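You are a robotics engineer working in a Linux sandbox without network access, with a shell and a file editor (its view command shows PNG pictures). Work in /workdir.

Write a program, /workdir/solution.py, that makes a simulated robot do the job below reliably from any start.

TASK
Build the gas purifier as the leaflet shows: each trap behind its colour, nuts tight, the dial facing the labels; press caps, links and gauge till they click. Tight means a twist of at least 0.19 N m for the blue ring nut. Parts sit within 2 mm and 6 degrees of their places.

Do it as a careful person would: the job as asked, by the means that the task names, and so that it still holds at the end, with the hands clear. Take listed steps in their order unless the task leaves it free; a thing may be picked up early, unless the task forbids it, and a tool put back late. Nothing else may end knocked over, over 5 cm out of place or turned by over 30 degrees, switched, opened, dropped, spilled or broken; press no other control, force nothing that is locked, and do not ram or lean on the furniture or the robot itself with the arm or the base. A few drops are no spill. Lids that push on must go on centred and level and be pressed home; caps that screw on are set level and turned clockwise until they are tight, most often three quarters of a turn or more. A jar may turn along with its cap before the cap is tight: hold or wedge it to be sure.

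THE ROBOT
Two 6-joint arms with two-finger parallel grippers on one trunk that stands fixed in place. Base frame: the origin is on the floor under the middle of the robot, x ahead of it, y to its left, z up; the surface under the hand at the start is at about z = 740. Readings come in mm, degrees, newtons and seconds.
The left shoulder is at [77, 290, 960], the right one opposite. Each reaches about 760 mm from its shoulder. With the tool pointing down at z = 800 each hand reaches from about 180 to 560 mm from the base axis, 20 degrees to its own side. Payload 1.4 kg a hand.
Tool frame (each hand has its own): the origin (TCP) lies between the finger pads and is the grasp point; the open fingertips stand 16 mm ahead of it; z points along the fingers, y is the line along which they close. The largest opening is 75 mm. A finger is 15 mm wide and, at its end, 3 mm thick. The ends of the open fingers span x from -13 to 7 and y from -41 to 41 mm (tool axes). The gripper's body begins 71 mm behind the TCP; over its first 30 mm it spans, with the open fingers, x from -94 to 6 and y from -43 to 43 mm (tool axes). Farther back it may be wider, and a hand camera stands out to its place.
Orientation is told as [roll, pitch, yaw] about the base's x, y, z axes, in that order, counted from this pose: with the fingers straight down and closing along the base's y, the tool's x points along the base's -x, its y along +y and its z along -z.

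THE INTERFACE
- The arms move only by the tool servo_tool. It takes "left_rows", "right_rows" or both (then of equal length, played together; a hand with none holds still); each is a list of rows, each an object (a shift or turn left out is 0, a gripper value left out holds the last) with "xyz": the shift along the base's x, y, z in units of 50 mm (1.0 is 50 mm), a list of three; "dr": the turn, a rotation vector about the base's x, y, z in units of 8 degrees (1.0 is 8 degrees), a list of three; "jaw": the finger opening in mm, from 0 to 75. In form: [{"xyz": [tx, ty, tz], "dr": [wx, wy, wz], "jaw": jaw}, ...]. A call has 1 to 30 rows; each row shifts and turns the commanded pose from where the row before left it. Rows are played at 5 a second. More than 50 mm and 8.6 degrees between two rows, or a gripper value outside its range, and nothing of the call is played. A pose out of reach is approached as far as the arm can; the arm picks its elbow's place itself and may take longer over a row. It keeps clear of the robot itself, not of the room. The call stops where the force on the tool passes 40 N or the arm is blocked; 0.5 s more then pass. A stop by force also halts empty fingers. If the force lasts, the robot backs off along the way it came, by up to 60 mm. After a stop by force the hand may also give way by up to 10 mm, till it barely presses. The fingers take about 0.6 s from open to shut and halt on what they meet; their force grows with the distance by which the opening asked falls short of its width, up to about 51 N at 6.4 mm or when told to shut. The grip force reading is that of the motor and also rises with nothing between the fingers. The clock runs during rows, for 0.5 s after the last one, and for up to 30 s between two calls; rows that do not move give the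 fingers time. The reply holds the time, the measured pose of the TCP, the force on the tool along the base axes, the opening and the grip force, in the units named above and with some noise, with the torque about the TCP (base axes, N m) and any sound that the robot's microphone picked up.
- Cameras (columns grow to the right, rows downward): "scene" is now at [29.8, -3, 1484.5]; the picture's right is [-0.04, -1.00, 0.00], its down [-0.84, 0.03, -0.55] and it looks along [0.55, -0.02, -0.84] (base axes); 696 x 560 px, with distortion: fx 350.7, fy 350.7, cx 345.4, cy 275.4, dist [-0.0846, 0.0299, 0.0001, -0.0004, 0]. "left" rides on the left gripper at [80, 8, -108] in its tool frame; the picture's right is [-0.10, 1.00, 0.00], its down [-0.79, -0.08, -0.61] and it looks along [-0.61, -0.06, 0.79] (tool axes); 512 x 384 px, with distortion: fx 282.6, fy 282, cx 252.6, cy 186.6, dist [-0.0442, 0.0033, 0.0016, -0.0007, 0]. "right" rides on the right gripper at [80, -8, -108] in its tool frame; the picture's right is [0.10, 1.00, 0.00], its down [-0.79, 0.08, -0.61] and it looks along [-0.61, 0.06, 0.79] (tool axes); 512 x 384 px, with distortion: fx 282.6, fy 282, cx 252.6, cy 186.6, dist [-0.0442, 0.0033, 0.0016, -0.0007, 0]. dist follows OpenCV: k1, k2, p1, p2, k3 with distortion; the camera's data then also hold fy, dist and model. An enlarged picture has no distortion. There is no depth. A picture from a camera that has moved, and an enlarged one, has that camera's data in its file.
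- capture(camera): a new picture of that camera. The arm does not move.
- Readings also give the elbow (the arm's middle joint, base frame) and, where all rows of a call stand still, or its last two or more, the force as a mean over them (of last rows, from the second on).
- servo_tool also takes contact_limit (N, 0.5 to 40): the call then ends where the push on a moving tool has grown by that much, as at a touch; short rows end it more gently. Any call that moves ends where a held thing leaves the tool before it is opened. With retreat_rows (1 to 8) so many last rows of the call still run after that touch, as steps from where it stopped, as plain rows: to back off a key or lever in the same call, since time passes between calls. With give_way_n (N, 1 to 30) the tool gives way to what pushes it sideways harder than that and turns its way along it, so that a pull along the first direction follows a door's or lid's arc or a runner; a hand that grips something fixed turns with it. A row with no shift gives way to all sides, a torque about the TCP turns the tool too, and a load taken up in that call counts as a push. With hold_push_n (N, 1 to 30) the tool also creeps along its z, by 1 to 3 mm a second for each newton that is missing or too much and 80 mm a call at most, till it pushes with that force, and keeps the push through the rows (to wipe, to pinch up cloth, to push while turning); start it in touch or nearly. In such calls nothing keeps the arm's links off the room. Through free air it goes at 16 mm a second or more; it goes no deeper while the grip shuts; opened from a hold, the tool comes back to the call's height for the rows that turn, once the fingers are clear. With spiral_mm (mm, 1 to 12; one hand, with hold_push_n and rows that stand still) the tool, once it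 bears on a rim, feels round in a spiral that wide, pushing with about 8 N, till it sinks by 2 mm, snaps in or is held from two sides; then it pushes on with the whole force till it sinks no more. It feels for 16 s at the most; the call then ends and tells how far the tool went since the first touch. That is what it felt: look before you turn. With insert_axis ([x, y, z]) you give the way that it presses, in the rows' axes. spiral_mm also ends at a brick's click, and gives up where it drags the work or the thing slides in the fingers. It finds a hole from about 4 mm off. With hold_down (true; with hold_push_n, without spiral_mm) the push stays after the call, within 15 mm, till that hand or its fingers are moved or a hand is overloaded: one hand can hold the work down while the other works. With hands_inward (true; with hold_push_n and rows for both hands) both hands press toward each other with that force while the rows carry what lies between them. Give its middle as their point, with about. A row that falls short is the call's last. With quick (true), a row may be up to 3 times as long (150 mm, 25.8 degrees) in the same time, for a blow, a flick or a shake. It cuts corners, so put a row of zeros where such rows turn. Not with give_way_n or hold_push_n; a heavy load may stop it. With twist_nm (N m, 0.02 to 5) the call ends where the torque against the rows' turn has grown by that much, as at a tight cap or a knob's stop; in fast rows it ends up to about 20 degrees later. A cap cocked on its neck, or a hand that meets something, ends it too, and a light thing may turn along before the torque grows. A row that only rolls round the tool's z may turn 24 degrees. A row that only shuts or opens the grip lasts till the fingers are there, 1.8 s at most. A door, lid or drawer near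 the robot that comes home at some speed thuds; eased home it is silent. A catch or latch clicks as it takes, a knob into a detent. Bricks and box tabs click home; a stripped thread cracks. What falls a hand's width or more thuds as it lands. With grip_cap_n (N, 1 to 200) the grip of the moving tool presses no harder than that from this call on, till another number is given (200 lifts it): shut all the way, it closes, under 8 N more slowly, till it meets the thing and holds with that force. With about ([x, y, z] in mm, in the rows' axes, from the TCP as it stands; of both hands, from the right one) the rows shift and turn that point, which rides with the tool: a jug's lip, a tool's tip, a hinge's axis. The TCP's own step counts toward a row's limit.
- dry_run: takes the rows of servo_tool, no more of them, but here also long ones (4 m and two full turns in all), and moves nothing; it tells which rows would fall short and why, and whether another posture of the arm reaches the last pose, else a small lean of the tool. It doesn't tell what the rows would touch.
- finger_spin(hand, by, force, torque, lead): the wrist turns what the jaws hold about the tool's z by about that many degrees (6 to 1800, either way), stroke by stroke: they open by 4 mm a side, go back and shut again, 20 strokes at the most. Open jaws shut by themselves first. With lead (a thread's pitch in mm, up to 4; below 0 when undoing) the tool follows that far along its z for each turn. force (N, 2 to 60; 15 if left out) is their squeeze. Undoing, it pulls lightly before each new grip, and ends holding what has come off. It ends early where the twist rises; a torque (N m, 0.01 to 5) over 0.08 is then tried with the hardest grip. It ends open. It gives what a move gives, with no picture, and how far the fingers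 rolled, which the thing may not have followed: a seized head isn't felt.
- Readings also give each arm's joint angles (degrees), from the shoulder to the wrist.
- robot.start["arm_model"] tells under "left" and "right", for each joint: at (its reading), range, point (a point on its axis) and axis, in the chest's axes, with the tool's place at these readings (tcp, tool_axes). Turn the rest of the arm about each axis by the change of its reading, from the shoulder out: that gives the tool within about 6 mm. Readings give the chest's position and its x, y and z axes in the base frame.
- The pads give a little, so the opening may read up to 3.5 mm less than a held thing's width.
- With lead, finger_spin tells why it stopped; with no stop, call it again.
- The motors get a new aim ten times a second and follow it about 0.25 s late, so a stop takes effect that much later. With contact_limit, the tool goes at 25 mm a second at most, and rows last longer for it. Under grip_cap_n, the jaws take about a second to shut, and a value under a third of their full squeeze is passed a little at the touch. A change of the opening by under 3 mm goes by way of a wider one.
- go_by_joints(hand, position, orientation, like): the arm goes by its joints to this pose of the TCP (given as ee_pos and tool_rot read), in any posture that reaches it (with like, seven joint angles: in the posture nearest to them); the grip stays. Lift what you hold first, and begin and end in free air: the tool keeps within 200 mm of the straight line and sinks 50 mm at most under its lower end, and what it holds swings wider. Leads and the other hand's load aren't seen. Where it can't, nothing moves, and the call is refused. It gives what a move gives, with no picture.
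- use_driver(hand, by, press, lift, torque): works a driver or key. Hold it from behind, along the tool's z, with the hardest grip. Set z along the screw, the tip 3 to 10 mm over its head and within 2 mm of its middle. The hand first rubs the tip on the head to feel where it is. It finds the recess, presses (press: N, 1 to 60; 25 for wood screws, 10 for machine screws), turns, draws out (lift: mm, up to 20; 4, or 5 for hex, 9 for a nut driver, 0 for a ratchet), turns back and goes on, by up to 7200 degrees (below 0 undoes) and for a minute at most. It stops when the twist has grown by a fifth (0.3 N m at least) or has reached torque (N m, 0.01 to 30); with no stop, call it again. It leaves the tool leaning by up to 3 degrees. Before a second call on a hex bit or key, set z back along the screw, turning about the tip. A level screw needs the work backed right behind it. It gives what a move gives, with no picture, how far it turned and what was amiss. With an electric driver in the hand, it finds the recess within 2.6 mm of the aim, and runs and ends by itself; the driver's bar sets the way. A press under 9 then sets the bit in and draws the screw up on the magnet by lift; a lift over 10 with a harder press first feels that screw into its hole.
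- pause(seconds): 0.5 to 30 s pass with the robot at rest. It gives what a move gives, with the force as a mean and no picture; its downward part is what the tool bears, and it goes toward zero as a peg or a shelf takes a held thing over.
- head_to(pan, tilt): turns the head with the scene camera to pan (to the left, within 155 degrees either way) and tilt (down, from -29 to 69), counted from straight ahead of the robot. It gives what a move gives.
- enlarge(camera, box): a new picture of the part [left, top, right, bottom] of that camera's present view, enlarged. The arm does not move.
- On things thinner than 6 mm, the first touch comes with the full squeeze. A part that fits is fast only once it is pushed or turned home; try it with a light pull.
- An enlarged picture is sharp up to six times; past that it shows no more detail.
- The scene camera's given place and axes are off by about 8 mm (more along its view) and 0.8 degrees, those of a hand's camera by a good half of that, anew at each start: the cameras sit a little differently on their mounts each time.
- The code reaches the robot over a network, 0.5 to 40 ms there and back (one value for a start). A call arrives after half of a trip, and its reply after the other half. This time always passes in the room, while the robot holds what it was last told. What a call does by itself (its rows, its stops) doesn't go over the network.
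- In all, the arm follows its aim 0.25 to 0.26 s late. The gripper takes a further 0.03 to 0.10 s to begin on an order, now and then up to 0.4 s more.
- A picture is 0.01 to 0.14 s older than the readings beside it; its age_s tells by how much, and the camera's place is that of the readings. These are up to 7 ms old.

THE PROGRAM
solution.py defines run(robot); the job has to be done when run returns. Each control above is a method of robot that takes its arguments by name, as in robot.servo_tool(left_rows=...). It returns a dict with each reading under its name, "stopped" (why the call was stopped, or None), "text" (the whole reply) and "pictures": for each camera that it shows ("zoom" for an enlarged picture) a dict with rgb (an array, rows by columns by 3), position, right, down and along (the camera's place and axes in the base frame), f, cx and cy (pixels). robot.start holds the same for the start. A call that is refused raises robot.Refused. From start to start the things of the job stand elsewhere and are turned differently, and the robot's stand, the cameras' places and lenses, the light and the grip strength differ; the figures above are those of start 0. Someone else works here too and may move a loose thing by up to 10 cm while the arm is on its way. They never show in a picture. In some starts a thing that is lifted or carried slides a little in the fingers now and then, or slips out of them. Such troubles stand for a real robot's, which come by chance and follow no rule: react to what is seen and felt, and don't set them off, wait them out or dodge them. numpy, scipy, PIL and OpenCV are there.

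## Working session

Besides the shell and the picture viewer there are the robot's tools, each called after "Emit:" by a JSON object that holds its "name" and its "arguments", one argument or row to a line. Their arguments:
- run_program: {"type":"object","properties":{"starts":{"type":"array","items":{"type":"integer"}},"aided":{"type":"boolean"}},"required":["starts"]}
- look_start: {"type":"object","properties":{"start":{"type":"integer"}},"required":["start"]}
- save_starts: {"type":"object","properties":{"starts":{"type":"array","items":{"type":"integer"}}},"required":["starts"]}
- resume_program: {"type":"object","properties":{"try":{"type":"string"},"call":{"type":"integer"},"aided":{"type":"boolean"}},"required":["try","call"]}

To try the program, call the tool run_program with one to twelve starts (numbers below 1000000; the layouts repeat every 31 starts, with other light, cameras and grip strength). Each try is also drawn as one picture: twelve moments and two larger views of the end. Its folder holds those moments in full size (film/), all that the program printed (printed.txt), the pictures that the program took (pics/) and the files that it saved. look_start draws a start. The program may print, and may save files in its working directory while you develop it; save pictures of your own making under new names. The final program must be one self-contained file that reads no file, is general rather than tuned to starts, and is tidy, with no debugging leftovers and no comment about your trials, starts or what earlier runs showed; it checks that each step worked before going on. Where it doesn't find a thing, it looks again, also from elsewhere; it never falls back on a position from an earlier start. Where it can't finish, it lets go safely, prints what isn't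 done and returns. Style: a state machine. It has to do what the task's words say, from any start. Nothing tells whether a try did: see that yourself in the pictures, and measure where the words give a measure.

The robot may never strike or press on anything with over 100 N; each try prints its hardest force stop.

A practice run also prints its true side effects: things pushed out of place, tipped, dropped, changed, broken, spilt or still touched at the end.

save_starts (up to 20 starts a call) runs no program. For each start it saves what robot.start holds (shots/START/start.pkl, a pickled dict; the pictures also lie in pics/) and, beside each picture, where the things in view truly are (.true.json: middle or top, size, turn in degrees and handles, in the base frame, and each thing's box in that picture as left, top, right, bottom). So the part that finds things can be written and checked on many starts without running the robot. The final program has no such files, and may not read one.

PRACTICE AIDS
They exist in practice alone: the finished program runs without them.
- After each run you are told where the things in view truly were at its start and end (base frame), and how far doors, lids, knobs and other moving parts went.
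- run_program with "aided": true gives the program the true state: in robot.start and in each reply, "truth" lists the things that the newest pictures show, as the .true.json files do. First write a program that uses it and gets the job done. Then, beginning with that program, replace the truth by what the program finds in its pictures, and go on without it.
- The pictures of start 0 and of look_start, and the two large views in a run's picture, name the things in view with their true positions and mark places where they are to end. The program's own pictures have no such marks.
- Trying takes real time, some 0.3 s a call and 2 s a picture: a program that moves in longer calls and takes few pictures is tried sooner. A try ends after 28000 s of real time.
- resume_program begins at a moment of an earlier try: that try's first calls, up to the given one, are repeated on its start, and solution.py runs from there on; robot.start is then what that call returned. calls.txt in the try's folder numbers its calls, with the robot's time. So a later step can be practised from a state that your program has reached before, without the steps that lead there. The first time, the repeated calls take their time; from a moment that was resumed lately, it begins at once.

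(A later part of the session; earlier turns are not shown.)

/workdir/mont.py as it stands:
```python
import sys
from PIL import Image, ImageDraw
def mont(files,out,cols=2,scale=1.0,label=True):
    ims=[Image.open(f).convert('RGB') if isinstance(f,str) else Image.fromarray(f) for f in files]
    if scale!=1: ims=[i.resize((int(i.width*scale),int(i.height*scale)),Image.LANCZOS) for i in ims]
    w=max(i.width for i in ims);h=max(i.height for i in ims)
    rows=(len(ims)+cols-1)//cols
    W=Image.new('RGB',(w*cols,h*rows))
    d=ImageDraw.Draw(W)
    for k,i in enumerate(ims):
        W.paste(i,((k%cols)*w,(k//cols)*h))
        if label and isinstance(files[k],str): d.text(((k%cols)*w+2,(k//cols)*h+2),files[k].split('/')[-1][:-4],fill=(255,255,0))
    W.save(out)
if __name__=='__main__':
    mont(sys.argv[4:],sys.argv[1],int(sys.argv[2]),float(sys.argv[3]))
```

```bash
cd /workdir && cat src/50_things.py src/55_plan.py src/60_scene.py
```

```text
# ---------------------------------------------------------------- the things of the job

SOCKETS = [(x, 26.0) for x in (-84.0, 0.0, 84.0)]
PORTS = [(x, -30.0) for x in (-108.0, -59.0, -25.0, 25.0, 59.0)]
KNOB = (108.0, -30.0)
HOLDERS = [(86, 83.3), (86, 49.5), (86, 8.8), (86, -25.2), (88, -81)]
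PLATE_TOP, RIM, BOARD_TOP, SEAL_POST = 20.0, 35.0, 8.0, 15.0


def drum(radius, z0, z1, at=np.eye(4)):
    """A solid to keep clear of: its pose, the half sides of its core, its rounding and its half height."""
    return at @ shift(0, 0, (z0 + z1) / 2), 0.0, 0.0, radius, (z1 - z0) / 2


def slab(half_x, half_y, z0, z1, at=np.eye(4)):
    return at @ shift(0, 0, (z0 + z1) / 2), half_x, half_y, 0.0, (z1 - z0) / 2


def pinch(point, pad, pitch, closing=np.eye(4)):
    """The tool's pose on a thing: the pad's point lies on its point, and the hand leans about the closing line."""
    return shift(point) @ closing @ leaning_hand(0, pitch) @ shift(-np.asarray(pad, float))


class Kind:
    """A kind of thing: how it looks and may rest, the room it takes, and its grasps (pose, width, cost)."""

    def __init__(self, name, colour, shape, solids, grasps=(), symmetry=36, rests=()):
        self.name, self.colour, self.shape, self.solids = name, colour, shape, solids
        self.grasps, self.widths, self.costs = (np.array([grasp[i] for grasp in grasps]) for i in range(3))
        self.turns = np.array([spin(EZ, 2 * np.pi * i / symmetry) for i in range(symmetry)])
        self.round = symmetry > 2
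        self.rests = [np.eye(4)] + [spin(axis, angle * DEG) for axis, angle in rests]
        skin = np.vstack([shape.outline(1e4 * axis)[0] for axis in np.eye(3)])
        self.corners = skin[ConvexHull(skin, qhull_options="QJ").vertices]
        self.middle = self.corners[:, 2].max() / 2 * EZ
        self.radius = norm(self.corners - self.middle, axis=1).max()

    def postures(self, step):
        """The ways it may rest on a level floor, turned in steps of about so many mm at its ends."""
        found = []
        for rest in self.rests:
            span = 2 * np.pi / (len(self.turns) if abs(rest[2, 2]) > 0.99 else 1)
            count = 1 if span < 1 else int(span * self.radius / step) + 1
            found += [spin(EZ, span * i / count) @ rest for i in range(count)]
        return found


class Thing:
    def __init__(self, kind, T):
        self.kind, self.pose, self.merit = kind, T, 0.0

    @property
    def body(self):
        return self.kind.shape, self.pose

    @property
    def solids(self):
        return [(self.pose @ at, *size) for at, *size in self.kind.solids]

    @property
    def middle(self):
        return carry(self.pose, self.kind.middle)

    @property
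    def corners(self):
        return carry(self.pose, self.kind.corners)


PITCHES = np.radians([-135, -90, -70, -58, -48, -38, -28, -15, 0, 8, 16, 24, 31, 38, 44, 49, 54, 62, 90, 132])


def rim_grasps(width, middle, rise, depth):
    """Grasps across a flat round thing, nearer to the face that the hand comes from."""
    return [(pinch((middle + rise * np.sign(np.cos(pitch).round(3))) * EZ, (1 + 3 * np.sin(2 * pitch), 0, depth),
                   pitch), width, 0.0) for pitch in PITCHES]


def tube_grasps(width):
    return [(pinch((45 + 28 * np.cos(pitch)) * EZ, (-1, 0, 3 + 5 * abs(np.sin(pitch))), pitch), width, 0.0)
            for pitch in PITCHES]


def tip_grasps(width, lowest):
    """Grasps with the very ends of the fingers, which come down to a height on the thing."""
    grasps = []
    for pitch in PITCHES[np.abs(PITCHES) < 55 * DEG]:
        T = pinch((0, 0, 0), (1 + 3.5 * np.sin(pitch), 0, 13), pitch)
        grasps.append((shift(0, 0, lowest - carry(T, [(7, 0, TIP), (-4, 0, TIP)])[:, 2].min()) @ T, width, 0.0))
    return grasps


def plate_kind():
    shape = Shape()
    shape.loop(rectangle(0, 0, 133.5, 66.6, PLATE_TOP), 8)
    shape.hull(block((-133.5, -66.6, 0), (133.5, 66.6, PLATE_TOP)))
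    for x, y in SOCKETS:
        shape.turned([(21.65, RIM), (18.85, RIM), (21.65, PLATE_TOP), (18.8, 27.8), (3.4, 37.8)],
                     [(21.65, PLATE_TOP, RIM), (4, 28, 37)],
                     [(21.55, 18.9, 27, RIM), (21.55, 0, PLATE_TOP, 27.8), (4, 0, 27.8, 37)], shift(x, y, 0))
        shape.loop(rectangle(x, -56, 32, 6.9, PLATE_TOP), 4)
    for x, y in PORTS:
        shape.turned([(7.1, 32), (4.4, 32), (7.1, PLATE_TOP)], [(7.1, PLATE_TOP, 32)], [(7.1, 0, PLATE_TOP, 32)],
                     shift(x, y, 0))
    shape.turned([(13, 44.4)], [], [(13.5, 0, 32, 43.9), (9, 0, PLATE_TOP, 32)], shift(*KNOB, 0))
    shape.paint("red", [(8, 44.4)], shift(*KNOB, 0))
    for corner in rectangle(0, 0, 124.9, 58, 0):
        shape.ring(3, PLATE_TOP, shift(corner))
    solids = [slab(135, 68, 0, PLATE_TOP), slab(151, 9, 0, 19, shift(0, -30, 0)), drum(17, 20, 49, shift(*KNOB, 0))]
    return Kind("plate", "red", shape, solids + [drum(7, 20, 32, shift(*port, 0)) for port in PORTS], symmetry=1)


def board_kind(posts, radius, top):
    shape = Shape()
    shape.loop(rectangle(0, 0, 125, 114.6, BOARD_TOP), 8)
    shape.loop(rectangle(-117, 0, 5.8, 45, BOARD_TOP), 4)
    shape.hull(block((-125, -114.6, 0), (125, 114.6, BOARD_TOP)))
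    for x, y in posts:
        shape.turned([(radius, top)], [(radius, BOARD_TOP, top)], [(radius, 0, BOARD_TOP, top)], shift(x, y, 0))
    solids = [slab(125, 115, 0, BOARD_TOP)] + [drum(radius, BOARD_TOP, top, shift(x, y, 0)) for x, y in posts]
    return Kind("board", "grey", shape, solids, symmetry=1)


def add_fitting(shape, at, across, top):
    """A pin below a hexagon."""
    shape.turned([(2.7, 0)], [(3, 1, 10)], [(3, 0, 0.8, 10), (2.7, 0, 0, 1)], at)
    a = np.radians(np.arange(30, 390, 60))
    low, high = (carry(at, np.c_[across * np.cos(a), across * np.sin(a), z + 0 * a]) for z in (10, top))
    shape.loop(low, 2)
    shape.loop(high, 2)
    shape.hull(np.vstack([low, high]))
    for p, q in zip(low, high):
        shape.line(p, q, 1.7)


def link_kind():
    shape = Shape()
    a = np.radians(np.arange(0, 91, 15))
    for side in (-1, 1):
        add_fitting(shape, shift(17 * side, 0, 0), 6.45, 20.8)
        way = np.vstack([(17, 0, 20.8), np.c_[8 + 9 * np.cos(a), 0 * a, 28 + 9 * np.sin(a)], (0, 0, 37)]) * (side, 1, 1)
        for p, q in zip(way, way[1:]):
            shape.flank(p, q, 3.07, 1.2)
            shape.tube(p, q, 2.95)
            shape.paint("copper", [(3, 0)], pose(swing(EZ, q - p), (p + q) / 2))
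    grasps = [(pinch((0, 0, 18), (1 + 3.5 * np.sin(2 * pitch), 0, 12), pitch, spin(EZ, np.pi / 2)), 45, 0.3)
              for pitch in PITCHES]
    grasps += [(pinch((0, 0, 37), (0.5, 0, 11), pitch, spin(EX, lean)), 6, 0.3 * pitch ** 2 + lean ** 2)
               for pitch in np.radians([-30, -15, 0, 15, 30, 45]) for lean in np.radians([-45, -30, -15, 0, 15, 30, 45])]
    return Kind("link", "copper", shape, [slab(22.6, 6.4, 0, 21), slab(20, 3, 21, 40)], grasps, 2, [(EX, 95)])


def gauge_kind():
    shape = Shape()
    add_fitting(shape, np.eye(4), 7.45, 23)
    case = shift(0, 0, 42) @ spin(EX, np.pi / 2)
    shape.turned([(18.45, -10.9), (20, 8), (20, 12), (17.9, 12)], [(19.8, -9.4, 8)],
                 [(18.45, 0, -10.9, 8), (19.8, 0, -9.4, 12)], case)
    shape.paint("black", [(12, -10.9), (19.8, -4)], case).paint("light", [(9, 12), (13, 12)], case)
    shape.paint("copper", [(7.4, 14), (3, 6)])
    grasps = [(pinch((0, 0, 42 + rise * np.cos(pitch)), (0, 0, 9), pitch, spin(EZ, closing + half)), width, 0.0)
              for closing, width, rise in ((0, 23, 6), (np.pi / 2, 40, 0)) for half in (0, np.pi) for pitch in PITCHES]
    return Kind("gauge", "black", shape, [drum(7.4, 0, 24), drum(20, -11, 12, case)], grasps, 1,
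                [(EX, 90), (EX, -90), (EY, 66), (EY, -66)])


def trap_kind(colour):
    shape = Shape().turned([(18, 0), (18, 3), (15, 3), (14.75, 7.3), (14.95, 82.1), (14.95, 87.9), (13, 90)],
                           [(14.7, 8, 82), (14.95, 82, 88)],
                           [(18, 0, 0, 3), (14.7, 0, 0, 88), (14.95, 0, 82.1, 87.9), (13, 0, 80, 90)])
    shape.paint(colour, [(14.7, z) for z in (20, 35, 50, 65)]).paint("light", [(8, 90)])
    return Kind(f"{colour} trap", colour, shape, [drum(18, 0, 3), drum(15, 0, 90)], tube_grasps(30),
                rests=[(EY, 92), (EY, 180)])


def sleeve_kind():
    shape = Shape(clear=True).turned([(20.35, 0.1), (20.35, 2.4), (17.4, 89.8), (15.55, 89.8), (15.55, 0)],
                                     [(17.66, 4, 90)], [])
    return Kind("sleeve", "clear", shape, [drum(20.5, 0, 3), drum(18, 0, 90)], tube_grasps(36),
                rests=[(EY, 92), (EY, 180)])


def seal_kind():
    shape = Shape().turned([(17.3, 5), (4.8, 5), (18, 0.4)], [(18, 0.5, 4.5)], [(18, 4.8, 0, 4.7)])
    return Kind("seal", "red", shape.paint("red", [(9, 5), (14, 5)]), [drum(18, 0, 5)], tip_grasps(36, -0.3))


def nut_kind():
    shape = Shape().turned([(28.2, 0.5), (28.2, 16.4), (27.05, 18), (18.5, 18), (18.5, 14), (22.5, 0)], [(28.25, 1, 16)],
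                           [(28.1, 22.5, 0, 16.4), (27, 18.5, 14, 18)])
    return Kind("nut", "blue", shape.paint("blue", [(23, 18), (25.5, 0), (28.1, 9)]), [drum(28.3, 0, 18)],
                rim_grasps(56, 9, 3, 11), rests=[(EY, 90), (EY, 180)])


def cap_kind():
    shape = Shape().turned([(21.4, 0.2), (21.4, 11.4), (20, 13), (18.2, 0)], [(21.33, 1, 11)],
                           [(21.4, 18.2, 0, 11.4), (20, 0, 9, 13)])
    return Kind("cap", "black", shape.paint("black", [(8, 13), (16, 13), (21.4, 6), (8, 9)]), [drum(21.5, 0, 13)],
                rim_grasps(43, 6.5, 1.5, 12), rests=[(EY, 90), (EY, 180)])


PLATE, SEAL, SLEEVE, NUT, CAP = plate_kind(), seal_kind(), sleeve_kind(), nut_kind(), cap_kind()
LINK, GAUGE = link_kind(), gauge_kind()
TRAPS = [trap_kind(colour) for colour in ("orange", "green", "black")]
BOARDS = board_kind([(-72, y) for y in (-76, 0, 76)], 10, SEAL_POST), board_kind(HOLDERS, 6, 19)
SOCKET = Kind("socket", "grey", Shape().turned([(21.6, 20), (21.6, RIM)], [], []), [drum(21.6, 20, RIM)],
              tip_grasps(43, 24))


# ---------------------------------------------------------------- planning

def clearance(balls, solids, enough=40.0):
    """The least distance between each set of balls (x, y, z, radius) and the solids."""
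    flat = balls.reshape(-1, 4).astype(np.float32)
    least = np.full(len(flat), enough, np.float32)
    low, high = flat[:, :3] - flat[:, 3:] - enough, flat[:, :3] + flat[:, 3:] + enough
    all_low, all_high = low.min(0, initial=np.inf), high.max(0, initial=-np.inf)
    for T, half_x, half_y, rounding, half_z in solids:
        span = np.abs(T[:3, :3]) @ (half_x + rounding, half_y + rounding, half_z)
        first, last = T[:3, 3] - span, T[:3, 3] + span
        if (first > all_high).any() or (last < all_low).any():
            continue
        near = np.flatnonzero((low[:, 2] < last[2]) & (low[:, 0] < last[0]) & (high[:, 0] > first[0])
                              & (low[:, 1] < last[1]) & (high[:, 1] > first[1]))
        x, y, z = (np.abs(carry(inverse(T), flat[near, :3])) - (half_x, half_y, half_z)).T
        side = np.hypot(np.maximum(x, 0), np.maximum(y, 0)) + np.minimum(np.maximum(x, y), 0) - rounding
        gap = np.hypot(np.maximum(side, 0), np.maximum(z, 0)) + np.minimum(np.maximum(side, z), 0)
        least[near] = np.minimum(least[near], gap - flat[near, 3])
    return least.reshape(balls.shape[:-1]).min(-1, initial=enough)


class Room:
    """What a hand has to keep clear of: floors, which it may come close to, and all other solids."""

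    def __init__(self, floors, solids):
        self.floors, self.solids = floors, solids

    def costs(self, arm, tools, gaps, rise):
        """How awkward each tool pose is, with the way straight up from it; infinite where it can't be taken."""
        levels = np.linspace(0, rise, 2 + int(rise / 60))
        q = arm.joints_for(np.array([shift(0, 0, level) @ tools for level in levels]))
        slack = leeway(q).min(0)
        costs = np.full(slack.shape, np.inf)
        able = slack > 2 * DEG
        q, slack, tools = q[:, able], slack[able], tools[able]
        balls = arm.balls(q, np.broadcast_to(gaps, able.shape)[able])
        above, beside = clearance(balls[0], self.floors, 2), clearance(balls, self.solids, 14).min(0)
        costs[able] = (np.where((above > 0) & (beside > 0.5), 0, np.inf) + 3 * (1 - beside / 14) ** 2
                       + (np.arccos(np.clip(-tools[:, 2, 2], -1, 1)) / (40 * DEG)) ** 2
                       + 2 * np.maximum(1 - slack / (14 * DEG), 0) ** 2 + 0.3 * q[0, :, 4] ** 2 + 0.1 * q[0, :, 5] ** 2)
        return costs

    def holds(self, arm, kind, T, rise, spare):
        """For each grasp, the least cost of holding a thing at a pose, and the tool's pose for it."""
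        tools = T @ kind.turns[:, None] @ kind.grasps
        costs = self.costs(arm, tools, np.minimum(kind.widths + spare, WIDEST), rise) + kind.costs
        best = costs.argmin(0), np.arange(costs.shape[1])
        return costs[best], tools[best]


# ---------------------------------------------------------------- finding the things

STOCK = {SEAL: 3, **{trap: 1 for trap in TRAPS}, SLEEVE: 3, NUT: 3, CAP: 3, LINK: 2, GAUGE: 1}
COLOURS = {"table": ((120, 0.15, 0.5), (175, 0.3, 1.6)), "grey": ((0, 0, 0.95), (360, 0.15, 1.6)),
           "light": ((0, 0, 0.9), (360, 0.14, 9)), "black": ((0, 0, 0), (360, 0.15, 0.9)),
           "red": ((0, 0.48, 0.5), (13, 1, 9)), "orange": ((12, 0.28, 0.4), (42, 1, 9)),
           "copper": ((7, 0.3, 0.2), (62, 1, 9)), "green": ((110, 0.29, 0.2), (175, 1, 1.2)),
           "blue": ((205, 0.45, 0.2), (235, 1, 9))}
TILTS = np.random.default_rng(0).normal(0, 17 * DEG, (70, 3))


def grid(reach, step):
    ticks = np.arange(-reach, reach + step / 2, step)
    return np.stack(np.meshgrid(ticks, ticks, [0.0]), -1).reshape(-1, 3)


def top_down(view, image, low, high, z, cell):
    """An image of the view as seen from straight above a level: rows along x, columns along y."""
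    xs, ys = (np.arange(low[i], high[i], cell) for i in range(2))
    points = np.stack(np.meshgrid(xs, ys, [z], indexing="ij"), -1)[:, :, 0]
    return cv2.remap(image, view.project(points).astype(np.float32), None, cv2.INTER_NEAREST)


def colour_masks(view):
    """Where each colour is in a picture, with the green table top as the measure of its light."""
    rgb = cv2.GaussianBlur(view.rgb, (0, 0), 1).astype(np.float32)
    sample = rgb[::6, ::6].copy()
    green = cv2.inRange(cv2.cvtColor(sample, cv2.COLOR_RGB2HSV), (105.0, 0.12, 30.0), (178.0, 0.4, 250.0)) > 0
    gain = (0.79, 1, 0.89) / np.median(sample[green], 0) if green.mean() > 0.03 else np.ones(3) / sample.mean()
    hsv = cv2.cvtColor(cv2.transform(rgb, np.diag(gain)), cv2.COLOR_RGB2HSV)
    hsv[..., 1] *= hsv[..., 2] > 0.22
    return {name: cv2.inRange(hsv, *(tuple(map(float, end)) for end in ends)) for name, ends in COLOURS.items()}


def paint_share(view, masks, thing, screens):
    """The share of a thing's visible surface that has the colour it should have."""
    shares = {}
    for colour, points in thing.kind.shape.paints:
        points = carry(thing.pose, points)
        points = points[view.shows(points)]
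        for shape, T in [thing.body, *screens, *view.screens]:
            points = points[~shape.hides(carry(inverse(T), points), carry(inverse(T), view.eye))]
        cols, rows = view.project(points).round().astype(int).T
        shares.setdefault(colour, []).extend(masks[colour][rows, cols] > 0)
    shares = [seen for seen in shares.values() if seen]
    return np.average([np.mean(seen) for seen in shares], weights=[min(len(seen), 8) for seen in shares]) if shares else 1.0


class Scene:
    """Where the table, the plate, the boards and the parts are, as far as the cameras have shown it."""

    def __init__(self, link):
        self.link = link
        self.head, self.correction = None, np.eye(4)
        self.low, self.high = np.zeros(2), np.zeros(2)
        self.plate, self.boards, self.loose, self.fitted, self.furniture = None, [], [], [], []

    def things(self, *without):
        return [thing for thing in [self.plate, *self.boards, *self.loose, *self.fitted] if thing and thing not in without]

    def landmarks(self, *without):
        return [thing.body for thing in self.things(*without)]

    def screens(self, view, point, reach, *without):
        """The bodies that may hide something within reach of a point."""
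        ray = unit(point - view.eye)
        return [thing.body for thing in self.things(*without)
                if norm(np.cross(thing.middle - view.eye, ray)) < reach + thing.kind.radius]

    def room(self, *without):
        floors = [slab(2000, 2000, 0, TABLE)] + [board.solids[0] for board in self.boards]
        return Room(floors, self.furniture + [solid for thing in self.things(*without)
                                              for solid in thing.solids[thing in self.boards:]])

    def missing(self):
        return [kind for kind, count in STOCK.items() if sum(thing.kind is kind for thing in self.things()) < count]

    def floor(self, points):
        """The height of the table, board or plate below each point."""
        height = np.full(len(points), TABLE)
        for thing in self.things(*self.loose, *self.fitted):
            T, half_x, half_y, _, half_z = thing.solids[0]
            height[(np.abs(carry(inverse(T), points)[:, :2]) < (half_x - 2, half_y - 2)).all(1)] = T[2, 3] + half_z
        return height

    def settled(self, view, thing):
        """The thing's pose, moved along the line of sight till it rests on what is below it."""
        ray = thing.middle - view.eye
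        steps = np.outer(np.arange(-30, 30.1, 0.5), ray / ray[2])
        ends = thing.corners[np.argsort(thing.corners[:, 2])[:40]]
        points = np.vstack([ends, (ends + ends[::-1]) / 2]) + steps[:, None]
        floor = self.floor(points.reshape(-1, 3)).reshape(len(steps), -1)
        for board in self.boards[:thing.kind is SEAL]:
            for post, *_ in board.solids[1:]:
                floor[norm((thing.middle + steps - post[:3, 3])[:, :2], axis=1) < 12] = TABLE + SEAL_POST
        return shift(steps[np.argmax((points[..., 2] - floor).min(1) > -0.1)]) @ thing.pose

    # ---- recognising one thing

    def match(self, view, masks, thing, lean, *without):
        """Fits a thing's pose, letting it lean by so many degrees; gives its merit from 0 to 1."""
        screens = self.screens(view, thing.middle, thing.kind.radius, thing, *without)
        prior = belief((5, 5, 0.1), (lean, lean, 12))
        if thing.kind.round:
            prior = prior + belief(1e3, (1e3, 1e3, 0.5), thing.pose[:3, :3])
        for widths in ((4, 2), (1.5, 0.9)):
            fit = align([(view, *visible_edges(view, [thing.body], screens))], thing.middle, prior, widths=widths)
            thing.pose = fit.motion @ thing.pose
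            if thing.kind in STOCK:
                thing.pose = self.settled(view, thing)
        merit = fit.score * fit.count / (fit.count + 6)
        return merit * (0.3 + 0.7 * paint_share(view, masks, thing, screens)) if masks else merit

    def guesses(self, view, kind, poses, shifts, count):
        """The likeliest of the poses, each with the shift that suits it best."""
        found = []
        for T in poses:
            points, tangents = visible_edges(view, [(kind.shape, T)])
            if len(points) > 20:
                votes = view.votes(points, tangents, shifts)
                found.append((votes.max(), Thing(kind, shift(shifts[votes.argmax()]) @ T)))
        return sorted(found, key=lambda guess: -guess[0])[:count]

    def recognise(self, view, masks, kind, spots, count, *without):
        """The best fitting things of a kind near picture spots, with their merits."""
        postures = kind.postures(7)
        shifts = grid(50 if kind is SLEEVE else 8 if kind is PLATE else 0.6 * min(kind.radius, 60), 2.5)
        anchor = np.array([*KNOB, 44]) if kind is PLATE else kind.middle
        if kind in BOARDS:
            postures = [spin(EZ, angle * DEG) for angle in np.arange(-6, 7, 2)]
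        crowds = []
        for spot in spots:
            poses = []
            for T in postures:
                height = carry(T, anchor)[2] - (kind in STOCK) * carry(T, kind.corners)[:, 2].min()
                floor = self.floor(view.on_level([spot], TABLE + 4 + height))[0]
                poses.append(shift(view.on_level(spot, floor + height) - carry(T, anchor)) @ T)
            crowds.append(self.guesses(view, kind, poses, shifts, 4))
        found = []
        for crowd in sorted(filter(None, crowds), key=lambda crowd: -crowd[0][0])[:count]:
            tried = []
            for vote, thing in crowd:
                if vote > 0.7 * crowd[0][0]:
                    upright = thing.pose[2, 2] > 0.99
                    tried.append((self.match(view, masks, thing, 0.1 if upright else 4, *without)
                                  - 0.015 * (1 - thing.pose[2, 2]), thing))
            found.append(max(tried, key=lambda pair: pair[0]))
        return found

    def leaning(self, view, masks, merit, thing, *without):
        """Tries whether a thing fits clearly better when it leans on something."""
        poses = [about(thing.middle, turn(tilt)) @ thing.pose for tilt in TILTS]
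        guesses = [(0, Thing(thing.kind, thing.pose))] + self.guesses(view, thing.kind, poses, grid(10, 2), 3)
        tried = [(self.match(view, masks, other, 15, *without) - 0.04, other) for _, other in guesses]
        return max(tried + [(merit, thing)], key=lambda pair: pair[0])

    # ---- searching a picture

    def spots(self, view, mask, size, count):
        """The places where a mask is densest over the table, on the scale of so many mm."""
        cell = 3.0
        above = top_down(view, mask, self.low, self.high, TABLE + 25, cell).astype(np.float32)
        for T, half_x, half_y, *_ in self.furniture:
            first, last = (np.maximum(T[:2, 3] + (30, 0) + side * np.array([half_x, half_y]) - self.low, 0) / cell
                           for side in (-1, 1))
            above[int(first[0]):, int(first[1]):int(last[1])] = 0
        above = cv2.GaussianBlur(above, (0, 0), size / cell, borderType=cv2.BORDER_CONSTANT)
        rows, cols = np.nonzero((above == cv2.dilate(above, np.ones((9, 9)))) & (above > 8))
        order = np.argsort(-above[rows, cols])[:count]
        return view.project(np.c_[self.low + cell * np.c_[rows, cols][order], np.full(len(order), TABLE + 25)])

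    def unexplained(self, view):
        """The part of a picture that shows none of the known things nor a board's edge."""
        free = np.full(view.rgb.shape[:2], 255, np.uint8)
        width = int(4 * view.f / (view.eye[2] - TABLE))
        for thing in self.things():
            corners = carry(thing.pose, block((-150, -68, 0), (150, 68, 22))) if thing is self.plate else thing.corners
            if not view.shows(corners).any() or (carry(inverse(view.pose), corners)[:, 2] < 20).any():
                continue
            if thing in self.boards:
                for outline in (rectangle(0, 0, 125, 115, 6), rectangle(-117, 0, 3, 43, 8)):
                    cv2.polylines(free, [view.project(carry(thing.pose, outline)).astype(np.int32)], True, 0, 2 * width)
                for post, *_ in thing.solids[1:]:
                    cv2.circle(free, view.project(post[:3, 3]).astype(int).tolist(), 3 * width, 0, -1)
            elif thing.kind is SLEEVE:
                for pixel in view.project(visible_edges(view, [thing.body])[0]):
                    cv2.circle(free, pixel.astype(int).tolist(), width // 2, 0, -1)
            else:
                hull = cv2.convexHull(view.project(corners).astype(np.int32))
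                cv2.fillConvexPoly(free, hull, 0)
                cv2.polylines(free, [hull], True, 0, width)
        return free

    def search(self, view, masks):
        """Adds the parts that a picture shows and that are not known yet."""
        whole = view.field
        for least, clear in ((0.45, False), (0.33, False), (0.22, False), (0.3, True), (0.15, True)):
            kinds = [kind for kind in self.missing() if kind.shape.clear == clear]
            if not kinds:
                continue
            free, found = self.unexplained(view), []
            view.field = whole * (cv2.resize(free, whole.shape[1::-1]) > 0)[..., None]
            masks["clear"] = cv2.resize(cv2.inRange(norm(view.field, axis=2), 0.17, 9), free.shape[::-1])
            for kind in kinds:
                spots = self.spots(view, masks[kind.colour] & free, 14 if clear else 8, 16 if clear else 2 * STOCK[kind] + 5)
                found += self.recognise(view, masks, kind, spots, STOCK[kind] + 2)
            found = [self.leaning(view, masks, *pair) if 0.6 * least < pair[0] < 0.62 else pair for pair in found]
            for merit, thing in sorted(found, key=lambda pair: -pair[0]):
                taken = [solid for other in self.loose + self.fitted for solid in other.solids]
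                if merit > least and thing.kind in self.missing() and clearance(np.r_[thing.middle, 5][None], taken) > 0:
                    thing.merit = merit
                    self.loose.append(thing)
        view.field = whole

    def find_table(self, view):
        low, cell = np.array([60.0, -900]), 4.0
        above = top_down(view, colour_masks(view)["table"], low, (1300, 900), TABLE, cell)
        above = cv2.morphologyEx(cv2.morphologyEx(above, cv2.MORPH_OPEN, np.ones((4, 4))), cv2.MORPH_CLOSE, np.ones((25, 25)))
        _, labels, stats, _ = cv2.connectedComponentsWithStats(above)
        if len(stats) < 2:
            raise Setback("no table in view")
        top = labels == 1 + stats[1:, cv2.CC_STAT_AREA].argmax()
        spans = [np.flatnonzero(top.sum(axis) > 15)[[0, -1]] for axis in (1, 0)]
        self.low, self.high = low + cell * np.transpose(spans)

    def find_furniture(self, view):
        """Fences off the big things that stand at the back of the table, from their feet on."""
        cell, strip = 4.0, 8
        other = 255 - top_down(view, colour_masks(view)["table"], self.low, self.high, TABLE, cell)
        for thing in self.things():
            outline = view.on_level(view.project(thing.corners), TABLE)[:, :2]
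            hull = cv2.convexHull(((outline - self.low) / cell)[:, ::-1].astype(np.int32))
            cv2.fillConvexPoly(other, hull, 0)
        other = cv2.morphologyEx(cv2.medianBlur(other, 5), cv2.MORPH_OPEN, np.ones((21, 21)), borderValue=0)
        self.furniture = []
        for first in range(0, other.shape[1], strip):
            rows = np.flatnonzero(other[:, first:first + strip].any(1))
            if len(rows):
                x, y = self.low + cell * np.array([rows[0], first + strip / 2])
                self.furniture.append(slab(200, cell * strip / 2, TABLE, TABLE + 300, shift(x + 200, y, 0)))

    def find_big(self, view, masks, kind):
        spots = self.spots(view, masks[kind.colour], 6 if kind is PLATE else 60, 5)
        merit, thing = max(self.recognise(view, masks, kind, spots, 2), key=lambda pair: pair[0], default=(0, None))
        return thing if merit > 0.3 else None

    def level(self, view):
        """Corrects the head camera's height and tilt, so that the plate and the boards lie flat on the table."""
        information, pull = belief((0.01, 0.01, 12), (1, 1, 0.001)), np.zeros(6)
        for thing in self.things():
            fit = align([(view, *visible_edges(view, [thing.body]))], thing.middle, belief(20, 2), widths=(4, 2, 1, 1))
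            weight = np.linalg.inv(np.linalg.inv(fit.information)[2:5, 2:5] + np.diag([0.7, 0.1 * DEG, 0.1 * DEG]) ** 2)
            rates = np.eye(6)
            rates[:3, 3:] = np.cross(np.eye(3), thing.middle - view.eye).T
            information += rates[2:5].T @ weight @ rates[2:5]
            pull -= rates[2:5].T @ weight @ screw_of(fit.motion, thing.middle)[2:5]
            thing.pose = fit.motion @ thing.pose
        motion = screw(np.linalg.solve(information, pull), view.eye)
        for thing in self.things():
            T = motion @ thing.pose
            thing.pose = shift(*T[:2, 3], TABLE) @ spin(EZ, heading(T[:, 0]))
        view.pose, self.correction = motion @ view.pose, motion @ self.correction
```

```bash
cd /workdir && cat dev/lib.py dev/s4.py
```

```text
import glob,pickle,sys,os
os.environ.setdefault('OMP_NUM_THREADS','1');os.environ.setdefault('OPENBLAS_NUM_THREADS','1')
sys.path.insert(0,'/workdir')
from mont import mont
for _f in sorted(glob.glob('/workdir/src/[0-9]*.py')): exec(compile(open(_f).read(),_f,'exec'))
np.set_printoptions(precision=2,suppress=True,linewidth=200)
def draw(view,pts,col=(255,255,0),im=None,k=2):
    if im is None: im=cv2.resize(view.rgb,None,fx=k,fy=k,interpolation=cv2.INTER_CUBIC)
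    if len(pts):
      for u,v in (view.project(pts)+.5)*k-.5:
        if abs(u)<5000 and abs(v)<5000: cv2.circle(im,(int(u*16),int(v*16)),12,col,-1,cv2.LINE_AA,4)
    return im
def load(run): return pickle.load(open(f'/workdir/runs/{run}/data.pkl','rb'))
def adjust(build,par,obs,free,iters=5,width=1.0,prior=1.0):
    """shape bundle adjustment: obs = list of [view,T,info]"""
    p0=dict(par)
    for it in range(iters):
        S=build(par);Ss=[build({**par,k:par[k]+1e-4}) for k in free]
        H=np.eye(len(free))/prior**2;g=np.array([p0[k]-par[k] for k in free])/prior**2;sc=[]
        for o in obs:
            v,T,info=o
            F=align([(v,*visible_edges(v,[(S,T)]))],T[:3,3],info,widths=(1.5*width,width));T=o[1]=F.motion@T;sc.append(F.score)
            eye=carry(inverse(T),v.eye);P,D=S.outline(eye)
            ok=v.shows(carry(T,P))&~S.hides(P,eye)
            for sh,Ts in v.screens: ok&=~sh.hides(carry(inverse(Ts)@T,P),carry(inverse(Ts),v.eye),1.5)
            dP=[(s.outline(eye)[0]-P)[ok]/1e-4@T[:3,:3].T for s in Ss]
            W=carry(T,P[ok]);px,n=v.normals(W,D[ok]@T[:3,:3].T);off,st=v.edges_near(px,n,int(3*width+1))
            li=st*np.exp(-.5*(off/width)**2);tot=li.sum(1);e=(li*off).sum(1)/(tot+1e-9);w=tot/(tot+.25)/(1.5*width)**2
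            loc=carry(inverse(v.pose),W);fl=loc[:,:2]/loc[:,2:]
            sl=(np.c_[n,-(n*fl).sum(1)]*v.f/loc[:,2:])@v.pose[:3,:3].T
            A=np.c_[sl,np.cross(W-T[:3,3],sl)];B=np.array([(d*sl).sum(1) for d in dP]).T
            AA=(A*w[:,None]).T@A+info;AB=(A*w[:,None]).T@B;K=np.linalg.solve(AA,AB)
            H+=(B*w[:,None]).T@B-AB.T@K;g+=B.T@(w*e)-K.T@(A.T@(w*e))
        d=np.linalg.solve(H,g)
        for k,x in zip(free,d): par[k]+=x*1.3
    sd=np.sqrt(np.diag(np.linalg.inv(H)))
    print('score',np.mean(sc).round(3),' '.join(f'{k}={par[k]:.2f}({s:.2f})' for k,s in zip(free,sd)))
def O(p): return type('o',(),p)
def adjust2(build,par,obs,free,iters=5,width=1.0,prior=1.0):
    """obs = list of [[(view,key)..],T,info]; build(par,key)"""
    p0=dict(par)
    for it in range(iters):
        cache={}
        def get(key):
            if key not in cache: cache[key]=(build(par,key),[build({**par,k:par[k]+1e-5},key) for k in free])
            return cache[key]
        H=np.eye(len(free))/prior**2;g=np.array([p0[k]-par[k] for k in free])/prior**2;sc=[]
        for o in obs:
            vs,T,info=o
            F=align([(v,*visible_edges(v,[(get(k)[0],T)])) for v,k in vs],T[:3,3],info,widths=(1.5*width,width));T=o[1]=F.motion@T;sc.append(F.score)
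            A=[];B=[];E=[];Wt=[]
            for v,k in vs:
                S,Ss=get(k);eye=carry(inverse(T),v.eye);P,D=S.outline(eye)
                ok=v.shows(carry(T,P))&~S.hides(P,eye)
                if not ok.any(): continue
                dP=[(s.outline(eye)[0]-P)[ok]/1e-5@T[:3,:3].T for s in Ss]
                W=carry(T,P[ok]);px,n=v.normals(W,D[ok]@T[:3,:3].T);off,st=v.edges_near(px,n,int(3*width+1))
                li=st*np.exp(-.5*(off/width)**2);tot=li.sum(1);E.append((li*off).sum(1)/(tot+1e-9));Wt.append(tot/(tot+.25)/(1.5*width)**2)
                loc=carry(inverse(v.pose),W);fl=loc[:,:2]/loc[:,2:]
                sl=(np.c_[n,-(n*fl).sum(1)]*v.f/loc[:,2:])@v.pose[:3,:3].T
                A.append(np.c_[sl,np.cross(W-T[:3,3],sl)]);B.append(np.array([(d*sl).sum(1) for d in dP]).T)
            A=np.vstack(A);B=np.vstack(B);e=np.concatenate(E);w=np.concatenate(Wt)
            AA=(A*w[:,None]).T@A+info;AB=(A*w[:,None]).T@B;K=np.linalg.solve(AA,AB)
            H+=(B*w[:,None]).T@B-AB.T@K;g+=B.T@(w*e)-K.T@(A.T@(w*e))
        d=np.linalg.solve(H,g)
        for k,x in zip(free,d): par[k]+=x*1.3
    sd=np.sqrt(np.diag(np.linalg.inv(H)))
    print('score',np.mean(sc).round(3),' '.join(f'{k}={par[k]:.2f}({s:.2f})' for k,s in zip(free,sd)))
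def crop(v,P,half=200,k=2):
    c=np.clip(np.median(v.project(P),0)*k,half,v.size*k-half).astype(int)
    return draw(v,P,k=k)[c[1]-half:c[1]+half,c[0]-half:c[0]+half]
def plot(panels,out='/workdir/pics/a.png',cols=3,w=420,h=260):
    ims=[]
    for title,series in panels:
        im=np.full((h,w,3),255,np.uint8);A=np.vstack([np.c_[x,y] for x,y in series]);lo,hi=A.min(0),A.max(0)+1e-9
        for k,(x,y) in enumerate(series):
            p=((np.c_[x,y]-lo)/(hi-lo)*[w-20,-(h-40)]+[10,h-10]).astype(int);c=[(220,0,0),(0,0,220),(0,150,0),(0,0,0),(200,120,0),(160,0,160)][k%6]
            cv2.polylines(im,[p],False,c,1,cv2.LINE_AA)
            for a in p: cv2.circle(im,tuple(map(int,a)),1,c,-1)
        cv2.putText(im,f'{title} x {lo[0]:.2f}..{hi[0]:.2f} y {lo[1]:.2f}..{hi[1]:.2f}',(4,14),0,.42,(0,0,0));im[0]=im[:,0]=0;ims.append(im)
    mont(ims,out,cols)
def views(run):
    out=[]
    for tag,d in pickle.load(open(glob.glob(f'/workdir/runs/{run}*/data.pkl')[0],'rb')):
        v=View.__new__(View);v.__dict__.update(d);out.append((tag,v))
    return out
import json
def pic(path):
    d=json.load(open(path[:-4]+'.json'));d['rgb']=cv2.imread(path)[...,::-1];return d
def survey_pics(n):
    d=glob.glob(f'/workdir/runs/01[0789]_start{n}')[0]
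    return [pic(p) for p in sorted(glob.glob(d+'/pics/*_zoom.png'))]
def truth_of(n): return json.load(open(f'/workdir/shots/{n}/pics/000_scene.true.json'))['things']
def stitched(n,f=1300):
    vs=[View(p) for p in survey_pics(n)];w=vs[0];k=f/w.f;R=w.pose[:3,:3]
    K=np.array([[f,0,(w.centre[0]-58)*k],[0,f,(w.centre[1]-105)*k],[0,0,1]]);size=(int(580*k),int(300*k));out=np.zeros((size[1],size[0],3),np.uint8)
    for v in vs:
        H=K@R.T@v.pose[:3,:3]@np.linalg.inv([[v.f,0,v.centre[0]],[0,v.f,v.centre[1]],[0,0,1]])
        cv2.warpPerspective(v.rgb,H,size,out,cv2.INTER_CUBIC,cv2.BORDER_TRANSPARENT)
    return w,View(dict(rgb=out,f=f,cx=K[0,2],cy=K[1,2],position=w.eye,right=R[:,0],down=R[:,1],along=R[:,2]))
def kind_of(name): return PLATE if 'plate' in name else next((k for k in(CAP,SEAL,SLEEVE,NUT,LINK,GAUGE,*TRAPS) if all(w in name for w in k.name.split())),None)
from lib import *
import time
def one(n):
    w,v=stitched(n);t0=time.process_time();sc=Scene(None);sc.find_table(w);m=colour_masks(v)
    sc.plate=sc.find_big(v,m,PLATE)
    if sc.plate is None: return f'{n} no plate'
    sc.boards=[sc.find_big(v,m,k) for k in BOARDS]
    if None in sc.boards: return f'{n} no board'
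    sc.level(v);w.pose=sc.correction@w.pose;sc.find_table(w);sc.find_furniture(w);t1=time.process_time();sc.search(v,m)
    tr=[(kind_of(t['name']),np.array(t['centre']),t['tilt']) for t in truth_of(n)];off=tr[0][1]-sc.plate.middle;off[2]=0;pairs=[]
    for k,c,tilt in tr[1:]:
        t=min([t for t in sc.loose if t.kind is k],key=lambda t:norm(t.middle+off-c),default=None);pairs.append((k,c,tilt,t))
    good=[(c,t.middle) for k,c,_,t in pairs if t and norm(t.middle+off-c)<20];A,B=(np.array([g[i] for g in good]) for i in(0,1));a,b=((X[:,0]+1j*X[:,1]) for X in(A,B));r=np.sum((a-a.mean())*np.conj(b-b.mean()));M=shift(*A.mean(0)[:2],0)@spin(EZ,np.angle(r))@shift(*-B.mean(0)[:2],0)
    out=f'{n} {t1-t0:.0f}+{time.process_time()-t1:.0f}s e{np.median(norm(carry(M,B)-A,axis=1)):.1f} '+' '.join('MISSING '+k.name for k in sc.missing())
    for k,c,tilt,t in pairs:
        if t and (norm(carry(M,t.middle)-c)>4 or abs(np.arccos(min(t.pose[2,2],1))/DEG-tilt)>5): out+=f' BAD {k.name} {(carry(M,t.middle)-c).round()} {np.arccos(min(t.pose[2,2],1))/DEG:.0f}/{tilt} m{t.merit:.2f}'
    out+=' |'+''.join(f' {t.kind.name[0]}{t.merit*100:.0f}'+(f'/{np.arccos(t.pose[2,2])/DEG:.0f}' if t.pose[2,2]<.999 else '') for t in sc.loose if t.kind in(LINK,GAUGE,SLEEVE) or t.merit<.5)
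    im=draw(v,visible_edges(v,sc.landmarks())[0],k=1)
    for T,hx,hy,*_ in sc.furniture: draw(v,np.linspace((T[0,3]-hx,T[1,3]-hy,740),(T[0,3]-hx,T[1,3]+hy,740),20),(255,0,0),im,1)
    cv2.imwrite(f'/tmp/sv{n}.jpg',im[...,::-1]);pickle.dump(dict(low=sc.low,high=sc.high,furniture=sc.furniture,M=M,things=[(t.kind.name,t.pose,v.project(t.middle)) for t in sc.things()]),open(f'/tmp/sv{n}.pkl','wb'))
    return out
if __name__=='__main__':
    import multiprocessing as mp
    cv2.setNumThreads(1)
    with mp.Pool(2) as p:
        for o in p.imap(one,[int(a) for a in sys.argv[1:]] or range(31)): print(o,flush=True)
```

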